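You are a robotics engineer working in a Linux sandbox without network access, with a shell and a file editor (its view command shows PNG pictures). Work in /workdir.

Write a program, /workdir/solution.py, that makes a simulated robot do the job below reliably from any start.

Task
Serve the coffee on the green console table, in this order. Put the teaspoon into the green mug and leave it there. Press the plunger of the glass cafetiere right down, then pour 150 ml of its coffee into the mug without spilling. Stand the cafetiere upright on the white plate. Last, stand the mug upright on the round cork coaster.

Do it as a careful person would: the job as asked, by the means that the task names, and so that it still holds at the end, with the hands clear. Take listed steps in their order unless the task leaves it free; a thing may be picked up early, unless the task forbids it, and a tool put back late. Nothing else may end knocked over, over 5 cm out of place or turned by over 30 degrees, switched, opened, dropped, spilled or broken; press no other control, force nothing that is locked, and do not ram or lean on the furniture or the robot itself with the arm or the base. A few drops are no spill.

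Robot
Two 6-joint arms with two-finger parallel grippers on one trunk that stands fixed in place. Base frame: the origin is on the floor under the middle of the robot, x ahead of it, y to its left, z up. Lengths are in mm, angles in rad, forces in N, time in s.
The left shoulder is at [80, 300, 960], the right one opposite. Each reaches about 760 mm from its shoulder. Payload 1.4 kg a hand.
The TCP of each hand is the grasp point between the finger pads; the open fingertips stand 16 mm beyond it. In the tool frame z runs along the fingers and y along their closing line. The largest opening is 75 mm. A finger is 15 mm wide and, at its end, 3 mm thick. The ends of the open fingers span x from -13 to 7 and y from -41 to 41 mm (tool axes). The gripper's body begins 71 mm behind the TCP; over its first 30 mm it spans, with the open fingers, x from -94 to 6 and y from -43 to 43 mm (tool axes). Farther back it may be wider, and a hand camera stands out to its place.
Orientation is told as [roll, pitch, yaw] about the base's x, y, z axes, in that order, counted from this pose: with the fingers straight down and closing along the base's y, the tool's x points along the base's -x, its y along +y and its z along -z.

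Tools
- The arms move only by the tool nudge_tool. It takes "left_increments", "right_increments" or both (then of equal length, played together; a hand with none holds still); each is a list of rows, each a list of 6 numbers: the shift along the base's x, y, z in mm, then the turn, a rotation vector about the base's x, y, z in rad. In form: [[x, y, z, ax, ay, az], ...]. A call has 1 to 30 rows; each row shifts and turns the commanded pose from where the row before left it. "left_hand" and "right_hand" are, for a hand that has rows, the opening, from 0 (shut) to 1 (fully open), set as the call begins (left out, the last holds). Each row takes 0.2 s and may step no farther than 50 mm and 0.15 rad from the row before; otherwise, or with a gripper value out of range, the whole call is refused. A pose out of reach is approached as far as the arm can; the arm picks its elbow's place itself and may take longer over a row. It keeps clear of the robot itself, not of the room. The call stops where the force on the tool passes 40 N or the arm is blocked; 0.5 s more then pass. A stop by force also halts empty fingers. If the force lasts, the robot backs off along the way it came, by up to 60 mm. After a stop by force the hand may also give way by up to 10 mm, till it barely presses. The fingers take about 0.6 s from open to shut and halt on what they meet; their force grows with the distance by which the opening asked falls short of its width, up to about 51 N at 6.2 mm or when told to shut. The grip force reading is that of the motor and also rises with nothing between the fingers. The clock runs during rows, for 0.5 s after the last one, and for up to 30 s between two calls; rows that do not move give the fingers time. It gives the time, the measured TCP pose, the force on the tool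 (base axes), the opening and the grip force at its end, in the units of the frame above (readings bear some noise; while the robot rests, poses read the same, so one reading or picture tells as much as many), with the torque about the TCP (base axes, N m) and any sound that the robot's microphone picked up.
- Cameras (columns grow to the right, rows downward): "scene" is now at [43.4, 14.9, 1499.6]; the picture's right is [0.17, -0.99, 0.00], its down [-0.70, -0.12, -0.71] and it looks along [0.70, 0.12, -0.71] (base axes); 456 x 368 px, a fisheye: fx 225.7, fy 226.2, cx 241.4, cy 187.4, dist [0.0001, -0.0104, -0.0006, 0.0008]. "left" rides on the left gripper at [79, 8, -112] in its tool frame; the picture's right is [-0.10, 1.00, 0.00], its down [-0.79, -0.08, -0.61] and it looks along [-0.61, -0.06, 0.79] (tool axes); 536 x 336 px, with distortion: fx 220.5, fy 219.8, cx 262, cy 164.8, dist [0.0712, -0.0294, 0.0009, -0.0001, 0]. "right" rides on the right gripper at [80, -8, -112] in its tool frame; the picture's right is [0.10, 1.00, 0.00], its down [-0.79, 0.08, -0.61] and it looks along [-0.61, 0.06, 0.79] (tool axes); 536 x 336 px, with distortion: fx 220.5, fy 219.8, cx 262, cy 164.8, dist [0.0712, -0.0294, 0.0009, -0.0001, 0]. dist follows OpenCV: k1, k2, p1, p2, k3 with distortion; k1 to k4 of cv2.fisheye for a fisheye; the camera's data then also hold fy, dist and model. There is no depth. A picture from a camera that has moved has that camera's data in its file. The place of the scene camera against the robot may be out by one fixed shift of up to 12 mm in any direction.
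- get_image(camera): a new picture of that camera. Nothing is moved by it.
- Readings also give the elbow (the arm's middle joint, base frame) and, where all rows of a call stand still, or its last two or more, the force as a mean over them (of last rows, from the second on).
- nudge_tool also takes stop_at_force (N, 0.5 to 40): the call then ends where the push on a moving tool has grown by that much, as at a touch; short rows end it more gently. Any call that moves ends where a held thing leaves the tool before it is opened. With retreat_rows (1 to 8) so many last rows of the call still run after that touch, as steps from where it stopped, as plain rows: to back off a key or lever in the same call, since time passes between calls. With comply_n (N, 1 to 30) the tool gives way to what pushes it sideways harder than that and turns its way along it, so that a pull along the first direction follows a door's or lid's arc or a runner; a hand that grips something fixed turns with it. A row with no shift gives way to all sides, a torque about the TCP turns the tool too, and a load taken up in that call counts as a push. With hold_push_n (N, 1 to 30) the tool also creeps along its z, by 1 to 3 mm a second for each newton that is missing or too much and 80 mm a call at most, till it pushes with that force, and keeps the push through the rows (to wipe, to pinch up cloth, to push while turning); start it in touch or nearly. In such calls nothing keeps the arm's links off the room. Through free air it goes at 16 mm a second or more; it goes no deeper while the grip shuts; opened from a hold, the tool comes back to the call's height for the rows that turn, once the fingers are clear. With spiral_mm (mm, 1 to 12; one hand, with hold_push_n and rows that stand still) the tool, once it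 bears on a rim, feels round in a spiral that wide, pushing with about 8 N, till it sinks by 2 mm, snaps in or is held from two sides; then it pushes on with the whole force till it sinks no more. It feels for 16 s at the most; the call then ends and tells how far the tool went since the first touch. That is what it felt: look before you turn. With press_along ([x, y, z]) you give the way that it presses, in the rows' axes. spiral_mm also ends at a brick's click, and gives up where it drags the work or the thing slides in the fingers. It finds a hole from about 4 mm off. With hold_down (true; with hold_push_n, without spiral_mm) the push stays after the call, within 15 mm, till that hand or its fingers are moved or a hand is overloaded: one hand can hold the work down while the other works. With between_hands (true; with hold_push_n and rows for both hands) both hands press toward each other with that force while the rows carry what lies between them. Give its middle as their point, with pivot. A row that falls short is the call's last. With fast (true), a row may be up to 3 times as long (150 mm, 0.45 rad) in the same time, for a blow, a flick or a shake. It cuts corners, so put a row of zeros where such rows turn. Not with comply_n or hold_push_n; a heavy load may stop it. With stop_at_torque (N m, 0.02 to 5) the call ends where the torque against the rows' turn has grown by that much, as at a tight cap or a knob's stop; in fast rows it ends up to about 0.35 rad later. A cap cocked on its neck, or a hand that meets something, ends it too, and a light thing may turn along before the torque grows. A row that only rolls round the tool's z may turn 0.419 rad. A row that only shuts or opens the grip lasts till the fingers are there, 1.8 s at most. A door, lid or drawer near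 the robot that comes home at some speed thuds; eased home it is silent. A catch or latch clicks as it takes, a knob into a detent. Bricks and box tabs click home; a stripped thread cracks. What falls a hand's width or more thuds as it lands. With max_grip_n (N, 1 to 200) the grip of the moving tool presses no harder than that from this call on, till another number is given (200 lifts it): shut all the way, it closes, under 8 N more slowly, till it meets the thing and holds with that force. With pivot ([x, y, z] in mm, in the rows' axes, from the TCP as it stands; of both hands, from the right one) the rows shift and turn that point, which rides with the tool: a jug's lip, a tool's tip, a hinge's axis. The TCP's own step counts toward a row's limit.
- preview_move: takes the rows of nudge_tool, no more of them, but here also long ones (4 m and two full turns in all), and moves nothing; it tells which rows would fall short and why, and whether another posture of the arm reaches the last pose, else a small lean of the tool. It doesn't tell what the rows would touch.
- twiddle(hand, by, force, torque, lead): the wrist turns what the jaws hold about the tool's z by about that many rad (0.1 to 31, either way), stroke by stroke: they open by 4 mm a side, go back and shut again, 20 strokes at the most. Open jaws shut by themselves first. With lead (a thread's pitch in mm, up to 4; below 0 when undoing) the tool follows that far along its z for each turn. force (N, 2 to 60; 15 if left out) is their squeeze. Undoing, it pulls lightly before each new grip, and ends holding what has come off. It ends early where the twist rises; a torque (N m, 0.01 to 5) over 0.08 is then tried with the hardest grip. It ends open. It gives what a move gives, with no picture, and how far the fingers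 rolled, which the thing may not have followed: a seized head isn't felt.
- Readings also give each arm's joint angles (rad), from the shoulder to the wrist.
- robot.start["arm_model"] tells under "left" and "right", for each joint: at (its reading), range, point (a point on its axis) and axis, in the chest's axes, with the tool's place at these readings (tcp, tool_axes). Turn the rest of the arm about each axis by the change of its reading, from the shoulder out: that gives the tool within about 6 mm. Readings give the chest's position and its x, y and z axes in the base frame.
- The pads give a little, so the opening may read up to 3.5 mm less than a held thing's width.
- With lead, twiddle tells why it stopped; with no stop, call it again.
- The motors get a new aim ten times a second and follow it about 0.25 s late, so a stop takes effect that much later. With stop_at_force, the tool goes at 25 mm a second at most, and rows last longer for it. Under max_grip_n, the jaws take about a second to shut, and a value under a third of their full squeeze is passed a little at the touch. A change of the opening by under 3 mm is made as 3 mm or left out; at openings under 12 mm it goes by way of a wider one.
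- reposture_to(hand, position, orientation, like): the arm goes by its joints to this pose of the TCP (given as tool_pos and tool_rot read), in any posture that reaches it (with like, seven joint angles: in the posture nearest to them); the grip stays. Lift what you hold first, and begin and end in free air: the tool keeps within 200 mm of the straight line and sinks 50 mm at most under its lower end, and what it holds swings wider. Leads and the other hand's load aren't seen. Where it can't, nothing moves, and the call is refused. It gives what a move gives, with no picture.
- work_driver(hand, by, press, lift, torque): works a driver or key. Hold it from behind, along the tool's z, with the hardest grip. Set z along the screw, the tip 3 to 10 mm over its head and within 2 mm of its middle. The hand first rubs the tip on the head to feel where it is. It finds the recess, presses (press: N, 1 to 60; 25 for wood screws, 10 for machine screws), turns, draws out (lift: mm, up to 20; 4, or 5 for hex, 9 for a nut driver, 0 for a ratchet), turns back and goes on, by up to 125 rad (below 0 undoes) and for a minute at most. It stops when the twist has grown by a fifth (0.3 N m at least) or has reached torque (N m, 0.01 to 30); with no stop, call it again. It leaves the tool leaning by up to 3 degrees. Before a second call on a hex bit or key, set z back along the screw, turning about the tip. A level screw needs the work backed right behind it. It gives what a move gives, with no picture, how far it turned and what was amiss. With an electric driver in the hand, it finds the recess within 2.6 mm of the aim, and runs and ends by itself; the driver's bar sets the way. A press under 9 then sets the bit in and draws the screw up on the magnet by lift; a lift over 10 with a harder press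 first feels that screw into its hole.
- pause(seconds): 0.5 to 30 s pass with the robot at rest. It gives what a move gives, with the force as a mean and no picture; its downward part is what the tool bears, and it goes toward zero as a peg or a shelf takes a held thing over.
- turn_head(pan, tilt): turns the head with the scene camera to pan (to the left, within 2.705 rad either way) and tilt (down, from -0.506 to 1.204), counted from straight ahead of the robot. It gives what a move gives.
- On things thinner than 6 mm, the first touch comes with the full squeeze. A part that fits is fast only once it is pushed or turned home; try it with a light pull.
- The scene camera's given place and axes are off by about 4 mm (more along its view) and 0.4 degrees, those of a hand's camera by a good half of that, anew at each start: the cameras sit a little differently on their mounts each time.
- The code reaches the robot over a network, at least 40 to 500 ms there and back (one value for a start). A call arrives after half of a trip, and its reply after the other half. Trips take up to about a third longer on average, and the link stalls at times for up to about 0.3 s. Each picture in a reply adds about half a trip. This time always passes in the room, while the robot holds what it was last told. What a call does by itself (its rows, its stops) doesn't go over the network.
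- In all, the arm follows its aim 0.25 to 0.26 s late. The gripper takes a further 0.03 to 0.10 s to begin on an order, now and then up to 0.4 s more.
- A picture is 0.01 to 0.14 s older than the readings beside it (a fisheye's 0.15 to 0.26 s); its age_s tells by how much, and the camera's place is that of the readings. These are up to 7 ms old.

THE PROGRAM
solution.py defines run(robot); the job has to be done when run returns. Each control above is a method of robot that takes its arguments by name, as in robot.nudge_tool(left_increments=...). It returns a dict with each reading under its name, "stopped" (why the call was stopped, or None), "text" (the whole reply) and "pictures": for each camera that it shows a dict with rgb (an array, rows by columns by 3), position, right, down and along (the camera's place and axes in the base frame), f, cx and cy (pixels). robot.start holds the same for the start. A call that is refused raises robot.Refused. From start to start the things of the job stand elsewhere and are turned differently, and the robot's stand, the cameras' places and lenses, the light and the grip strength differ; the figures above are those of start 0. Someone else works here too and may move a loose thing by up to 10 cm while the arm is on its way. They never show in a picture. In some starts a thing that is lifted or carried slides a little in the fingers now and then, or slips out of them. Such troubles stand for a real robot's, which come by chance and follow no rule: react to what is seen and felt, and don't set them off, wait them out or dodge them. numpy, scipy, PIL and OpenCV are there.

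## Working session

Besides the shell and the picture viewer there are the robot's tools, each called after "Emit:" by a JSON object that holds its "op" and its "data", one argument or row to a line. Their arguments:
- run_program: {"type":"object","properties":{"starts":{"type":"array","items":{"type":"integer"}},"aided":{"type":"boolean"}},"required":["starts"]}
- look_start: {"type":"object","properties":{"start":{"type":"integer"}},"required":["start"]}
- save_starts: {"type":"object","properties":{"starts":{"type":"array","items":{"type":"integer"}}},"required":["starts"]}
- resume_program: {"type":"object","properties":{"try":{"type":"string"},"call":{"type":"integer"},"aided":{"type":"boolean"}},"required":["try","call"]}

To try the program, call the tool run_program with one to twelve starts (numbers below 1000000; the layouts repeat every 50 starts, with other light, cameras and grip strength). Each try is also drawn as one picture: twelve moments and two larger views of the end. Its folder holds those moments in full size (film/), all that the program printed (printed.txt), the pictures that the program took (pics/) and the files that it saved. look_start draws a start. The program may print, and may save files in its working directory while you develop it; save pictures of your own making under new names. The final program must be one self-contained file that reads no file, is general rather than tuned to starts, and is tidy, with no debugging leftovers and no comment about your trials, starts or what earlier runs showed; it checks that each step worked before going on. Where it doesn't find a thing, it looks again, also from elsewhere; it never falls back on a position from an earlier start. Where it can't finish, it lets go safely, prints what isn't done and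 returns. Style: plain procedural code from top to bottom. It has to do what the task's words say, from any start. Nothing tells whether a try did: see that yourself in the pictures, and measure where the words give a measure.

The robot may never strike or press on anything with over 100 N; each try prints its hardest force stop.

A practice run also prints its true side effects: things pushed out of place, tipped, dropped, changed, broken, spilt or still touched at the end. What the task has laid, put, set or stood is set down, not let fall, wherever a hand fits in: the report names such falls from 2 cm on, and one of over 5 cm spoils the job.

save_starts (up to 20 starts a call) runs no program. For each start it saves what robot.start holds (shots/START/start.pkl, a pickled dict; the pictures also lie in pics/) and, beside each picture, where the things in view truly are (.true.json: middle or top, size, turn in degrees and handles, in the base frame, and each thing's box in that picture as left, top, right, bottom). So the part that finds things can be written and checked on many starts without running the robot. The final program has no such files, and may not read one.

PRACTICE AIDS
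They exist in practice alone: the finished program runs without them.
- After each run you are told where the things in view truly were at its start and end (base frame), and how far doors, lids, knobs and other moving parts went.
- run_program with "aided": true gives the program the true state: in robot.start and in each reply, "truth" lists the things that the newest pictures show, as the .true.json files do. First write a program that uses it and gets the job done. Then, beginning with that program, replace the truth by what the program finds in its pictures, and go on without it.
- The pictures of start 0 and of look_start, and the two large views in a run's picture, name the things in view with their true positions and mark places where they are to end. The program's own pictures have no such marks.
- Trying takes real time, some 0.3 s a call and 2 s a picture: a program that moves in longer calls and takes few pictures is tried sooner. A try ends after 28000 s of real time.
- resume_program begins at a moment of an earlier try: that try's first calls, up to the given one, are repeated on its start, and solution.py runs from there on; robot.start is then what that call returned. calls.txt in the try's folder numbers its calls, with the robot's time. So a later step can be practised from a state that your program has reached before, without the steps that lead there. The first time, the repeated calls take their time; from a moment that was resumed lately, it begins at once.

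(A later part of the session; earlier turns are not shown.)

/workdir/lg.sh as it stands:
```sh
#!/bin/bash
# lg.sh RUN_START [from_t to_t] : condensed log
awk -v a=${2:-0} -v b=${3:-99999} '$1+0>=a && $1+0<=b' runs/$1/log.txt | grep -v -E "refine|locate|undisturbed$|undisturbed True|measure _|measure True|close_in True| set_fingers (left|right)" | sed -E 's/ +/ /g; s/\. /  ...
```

View /workdir/v/a.png

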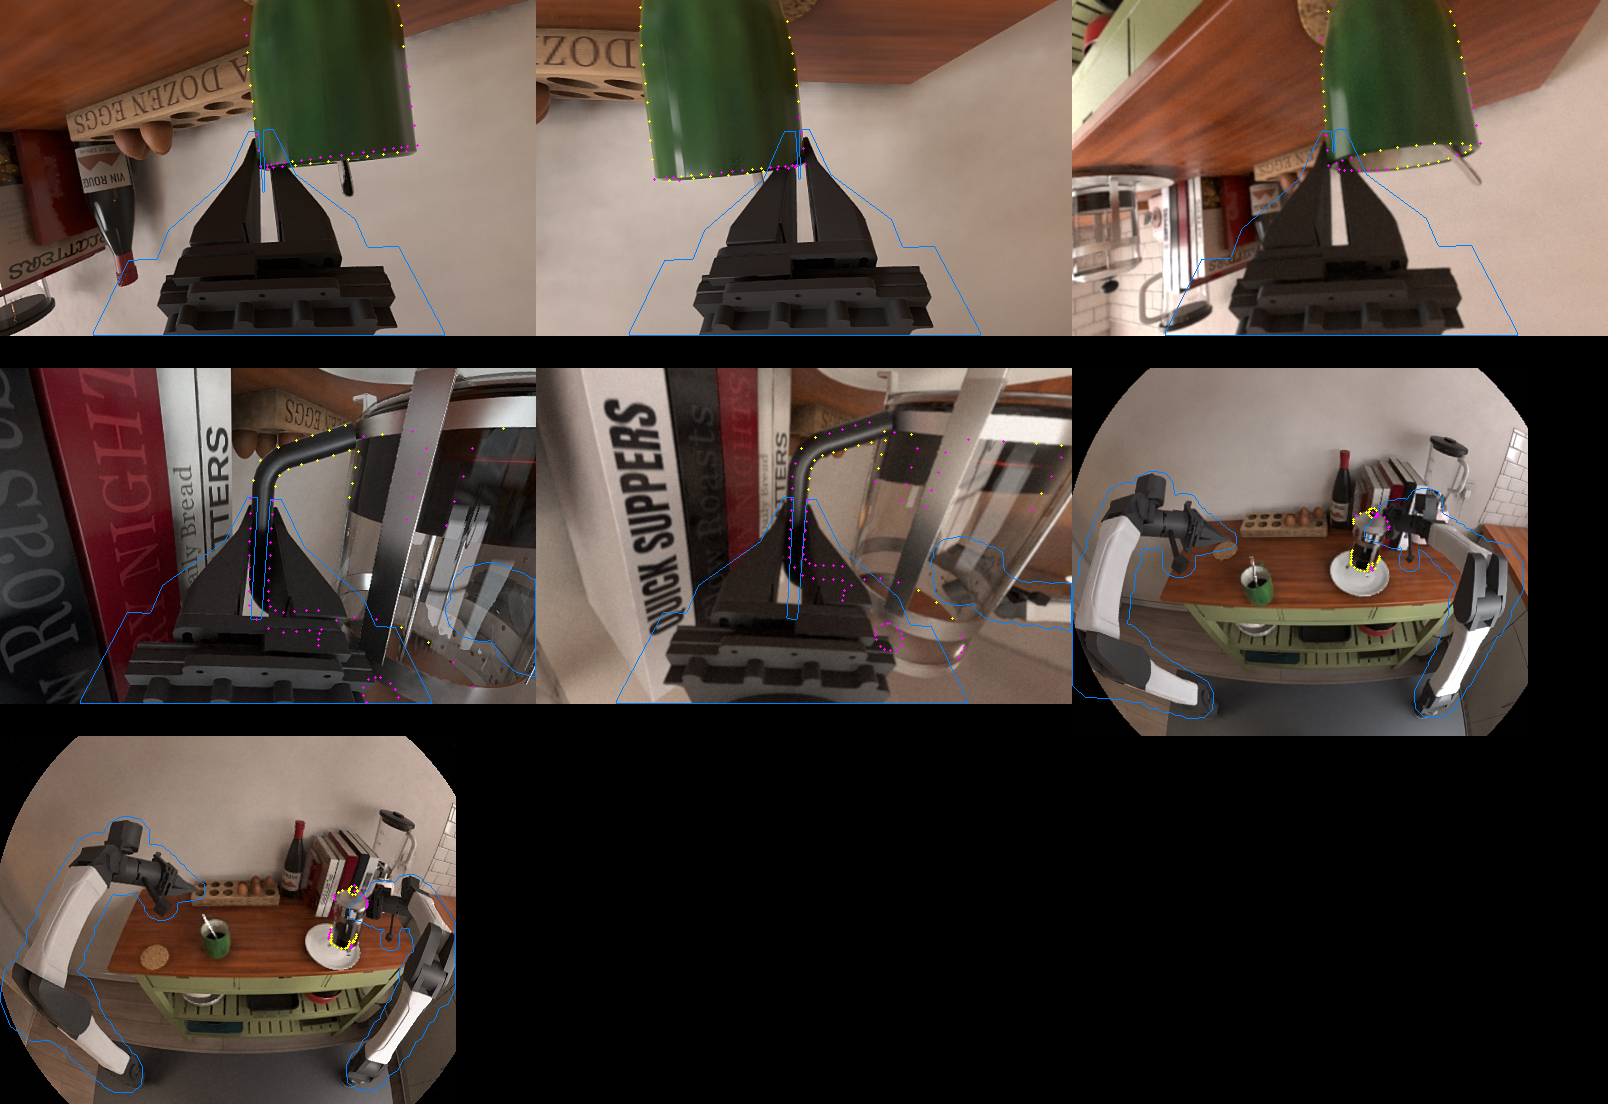

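```bash
cd /workdir; W=165 ./lg.sh 029_start43 0 200 | grep -v -E " pic |SNAP|part|let_go|close_in" | cut -c1-165 | head -90
```

```text
 1.7  l 5 <[291 298 1020] h0 p72 r-0> err [-1.2 -0.4 0.3] [-0.2 0.2 0] lag 4 F [-0.6,0.8,-2.8] gap 74.9 0.0 w0.0 
 3.4  r 5 <[293 -299 1020] h-0 p72 r-0> err [0.5 0 0.9] [0.1 -0 -0.3] lag 3 F [0.7,1.8,-2.1] gap 74.9 0.0 w0.0 
 3.4 travel left <[310 410 1100] h-25 p38 r0> gap=0
 7.9  l 14 <[310 410 1100] h-25 p38 r-0> err [-0.3 1.1 -0.4] [-0.2 0.5 -0.1] lag 2 F [0.8,-2.8,-0.6] gap 0.0 41.7 w0.0 
 7.9 travel right <[310 -410 1100] h25 p38 r-0> gap=0
 11.4  r 14 <[310 -410 1100] h25 p38 r0> err [-0.7 0.5 1.4] [-0.2 0.3 -0.1] lag 3 F [1.6,2.2,-2.7] gap 0.0 41.4 w0.0 
 13.0 AT coaster [707.7 264.7 -2] mug [536.2 163.8 80.5] plate [525.8 -363.6 -2.1] pot [529.9 -94 -134] spoon [646.8 66.8 13] knob 327.0 lean None ml 0
 13.0 spoon_into_mug
 13.0 pick_spoon left <[-91 1 16] h-7 p50 r-9>
 13.0 travel left <[514 38 951] h6 p50 r-9> 26.00
 37.4  l 39 <[514 38 951] h6 p50 r-9> err [-1.1 0.7 1.2] [-0 -0.2 0.1] lag 8 F [2.4,-1.4,2.5] gap 26.0 0.0 w0.0 
 40.5  l 3 <[557 48 944] h6 p50 r-9> err [-0.7 0.6 2] [-0.1 0 -0.2] lag 4 F [-8.3,4.4,-2.7] gap 26.0 0.0 w0.0 
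 42.5  l 6 <[557 48 918] h6 p50 r-9> err [0.3 0.8 9.9] [-0.3 -0.5 0.4] lag 17 F [3.4,-4.3,8.5] gap 26.0 0.1 w0.0 
 44.0 -> set_fingers 7.00
 46.2  l 4 <[557 48 953] h6 p50 r-9> err [-0.4 0.3 3.3] [0 -0.2 -0.1] lag 0 F [0.4,0.3,0.5] gap 0.0 41.6 w0.0 stopped in row 4 (left hand): the held thing left the t
 47.2  l 1 <[557 48 956] h6 p49 r-9> err [-0 0 -0.1] [0 0 0] lag 0 F [0.2,-0.3,-0.3] gap 0.0 41.0 w0.0 
 48.7 -> set_fingers 26.00
 50.1  l 3 <[531 45 987] h6 p49 r-9> err [-0.6 0.4 -3.9] [0.2 0.6 0] lag 5 F [5.7,-3.8,1.8] gap 26.0 0.1 w0.0 
 50.1 -> pick_spoon False
 50.1 -> spoon_into_mug False
 50.1 travel left <[310 410 1100] h-25 p38 r0> gap=0
 59.5  l 39 <[310 410 1100] h-25 p38 r-0> err [-1.5 -1 -1.8] [-0.2 0.4 0.3] lag 2 F [2.4,-0.8,0.4] gap 0.0 42.0 w0.0 
 59.5 AT coaster [707.4 265 -2] mug [567.7 243.1 79.2] plate [526 -364.2 -2.2] pot [530 -94.5 -133.9] spoon [642.7 61.9 11.8] knob 327.0 lean None ml 0
 59.5 spoon_into_mug
 59.5 pick_spoon left <[-91 1 16] h-7 p50 r-9>
 59.5 travel left <[509 36 951] h5 p50 r-9> 26.00
 75.5  l 32 <[509 36 951] h5 p50 r-9> err [1 -0.1 0.9] [-0.3 -0.2 -0.1] lag 3 F [-5.9,3.7,-0.9] gap 26.0 0.0 w0.0 
 78.6  l 4 <[554 45 944] h4 p50 r-9> err [-0.4 1.5 1] [-0.2 -0.2 0.2] lag 3 F [-7.5,3.5,-1.8] gap 26.0 0.0 w0.0 
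 80.6  l 6 <[554 45 918] h4 p50 r-9> err [-0.8 -0.8 9.2] [0.1 -0.3 -0.5] lag 16 F [3.4,-2.8,7.5] gap 26.0 0.5 w0.0 
 82.1 -> set_fingers 1.60
 83.7  l 4 <[554 45 953] h4 p50 r-9> err [-0.9 1.7 -1.2] [-0 0.7 0.1] lag 2 F [-11.2,6.3,-3.6] gap 1.3 54.2 w0.0 
 83.7 -> pick_spoon True
 83.7 travel left <[493 287 958] h53 p50 r-9>
 87.9  l 19 <[493 287 958] h53 p50 r-9> err [10.9 -1.1 50.5] [-0.1 0.6 0] lag 0 F [0.0,0.4,0.3] gap 1.3 54.3 w0.0 stopped in row 17 (left hand): the force on the too
 87.9 -> travel stopped in row 17 (left hand): the force on the tool passed its limit at 40 N (the readings are from after the stop); the commanded pose is now the m
 90.8  l 11 <[493 287 925] h53 p50 r-9> err [56 -28.6 68.9] [-5.3 -19.2 -0.9] lag 98 F [0.7,-4.4,11.4] gap 1.3 53.7 w0.0 
 91.7  l 1 <[493 287 925] h53 p50 r-9> err [56.7 -28.9 67.9] [-5.7 -19.2 -0.9] lag 102 F [0.2,-4.7,10.7] gap 1.3 53.9 w0.0 
 93.7 -> set_fingers 26.30
 95.2  l 4 <[474 261 963] h53 p50 r-9> err [-1.1 0.9 -1.1] [-0.2 0.5 -0.1] lag 8 F [4.3,0.1,-2.3] gap 26.3 0.0 w0.0 
 95.2 -> spoon_into_mug False
 95.2 travel left <[310 410 1100] h-25 p38 r0> gap=0
 102.0  l 30 <[310 410 1100] h-25 p38 r-0> err [-1.1 -0.3 -0.8] [-0.1 0.4 0.1] lag 3 F [0.7,0.2,0.1] gap 0.0 39.0 w0.0 
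 102.0 AT coaster [706.8 263.2 4] mug [505.7 336.6 9.6] plate [526 -364.9 -2.3] pot [530.3 -95.1 -133.9] spoon [589 306.7 94.1] knob 327.0 lean None ml 0
 102.0 spoon_into_mug
 102.0 pick_spoon left <[-71 6 15] h-67 p64 r111>
 102.0 travel left <[570 258 978] h28 p64 r111> 26.00
 117.9  l 34 <[570 258 978] h28 p64 r111> err [-0.2 -0 2.1] [-0.3 -0.3 0.1] lag 5 F [-9.5,2.0,-2.5] gap 26.0 0.2 w0.0 
 121.0  l 4 <[587 235 943] h26 p64 r111> err [0 -0.5 2.5] [-0.1 -0.4 0.3] lag 4 F [-8.3,3.8,-2.8] gap 26.0 0.0 w0.0 
 121.9  l 1 <[587 235 943] h26 p64 r111> err [-0.4 -1.1 1.1] [-0.1 0.1 -0.1] lag 5 F [-10.3,4.9,-2.5] gap 26.0 0.0 w0.0 
 123.9  l 6 <[587 235 917] h26 p64 r111> err [-0.9 1.3 14.2] [1 -1 0.1] lag 14 F [5.4,-2.5,6.3] gap 26.0 0.0 w0.0 
 125.4 -> set_fingers 0.00
 127.0  l 4 <[587 235 952] h26 p64 r111> err [-0.7 -0.7 1.1] [-0 0 -0.1] lag 5 F [-7.4,1.7,-2.2] gap 0.0 41.7 w0.0 
 127.9  l 1 <[587 235 952] h26 p64 r111> err [3.9 -1.3 1.7] [-0.3 -0.8 0] lag 5 F [3.6,-1.9,1.8] gap 0.0 41.5 w0.0 
 129.4 -> set_fingers 26.00
 130.8  l 3 <[571 228 988] h26 p64 r111> err [0.7 -0.6 -4.3] [0 0.4 -0.1] lag 10 F [6.8,-2.0,1.6] gap 26.0 0.1 w0.0 
 130.8 -> pick_spoon False
 130.8 -> spoon_into_mug False
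 130.8 travel left <[310 410 1100] h-25 p38 r0> gap=0
 139.8  l 37 <[310 410 1100] h-25 p38 r-0> err [-0.2 0.1 0.3] [0.1 0 0.4] lag 1 F [1.9,-1.6,-0.4] gap 0.0 41.0 w0.0 
 139.8 AT coaster [706.9 264.6 4] mug [505.3 336.4 9.5] plate [525.6 -365.1 -2.4] pot [530 -95.3 -134.1] spoon [574.4 303.2 127.5] knob 327.0 lean None ml 0
 139.8 spoon_into_mug
 139.8 -> spoon_into_mug False
 139.8 AT coaster [707 264.4 4] mug [505.7 336.5 9.5] plate [525.5 -365.2 -2.5] pot [530.2 -95.4 -134.2] spoon [574.4 303.7 127.2] knob 327.0 lean None ml 0
 139.8 spoon_into_mug
 139.8 -> spoon_into_mug False
 139.8 AT coaster [707 264.2 4.1] mug [506.1 336.7 9.4] plate [525.4 -365.2 -2.6] pot [530.3 -95.4 -134.2] spoon [574.4 303.9 127.2] knob 327.0 lean None ml 0
 139.8 spoon_into_mug
 139.8 -> spoon_into_mug False
 139.8 AT coaster [707.1 264 4.1] mug [506.3 336.8 9.3] plate [525.3 -365.2 -2.7] pot [530.4 -95.3 -134.3] spoon [574.7 304 127] knob 327.0 lean None ml 0
 139.8 spoon_into_mug
 139.8 -> spoon_into_mug False
 139.8 AT coaster [707.1 263.8 4.1] mug [506.5 336.9 9.3] plate [525.3 -365.2 -2.8] pot [530.5 -95.3 -134.2] spoon [574.8 304 127.1] knob 327.0 lean None ml 0
 139.8 spoon_into_mug
 139.8 -> spoon_into_mug False
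 139.8 AT coaster [707.1 263.8 4.1] mug [506.5 336.9 9.3] plate [525.3 -365.2 -2.8] pot [530.5 -95.3 -134.2] spoon [574.8 304 127.1] knob 327.0 lean None ml 0
```

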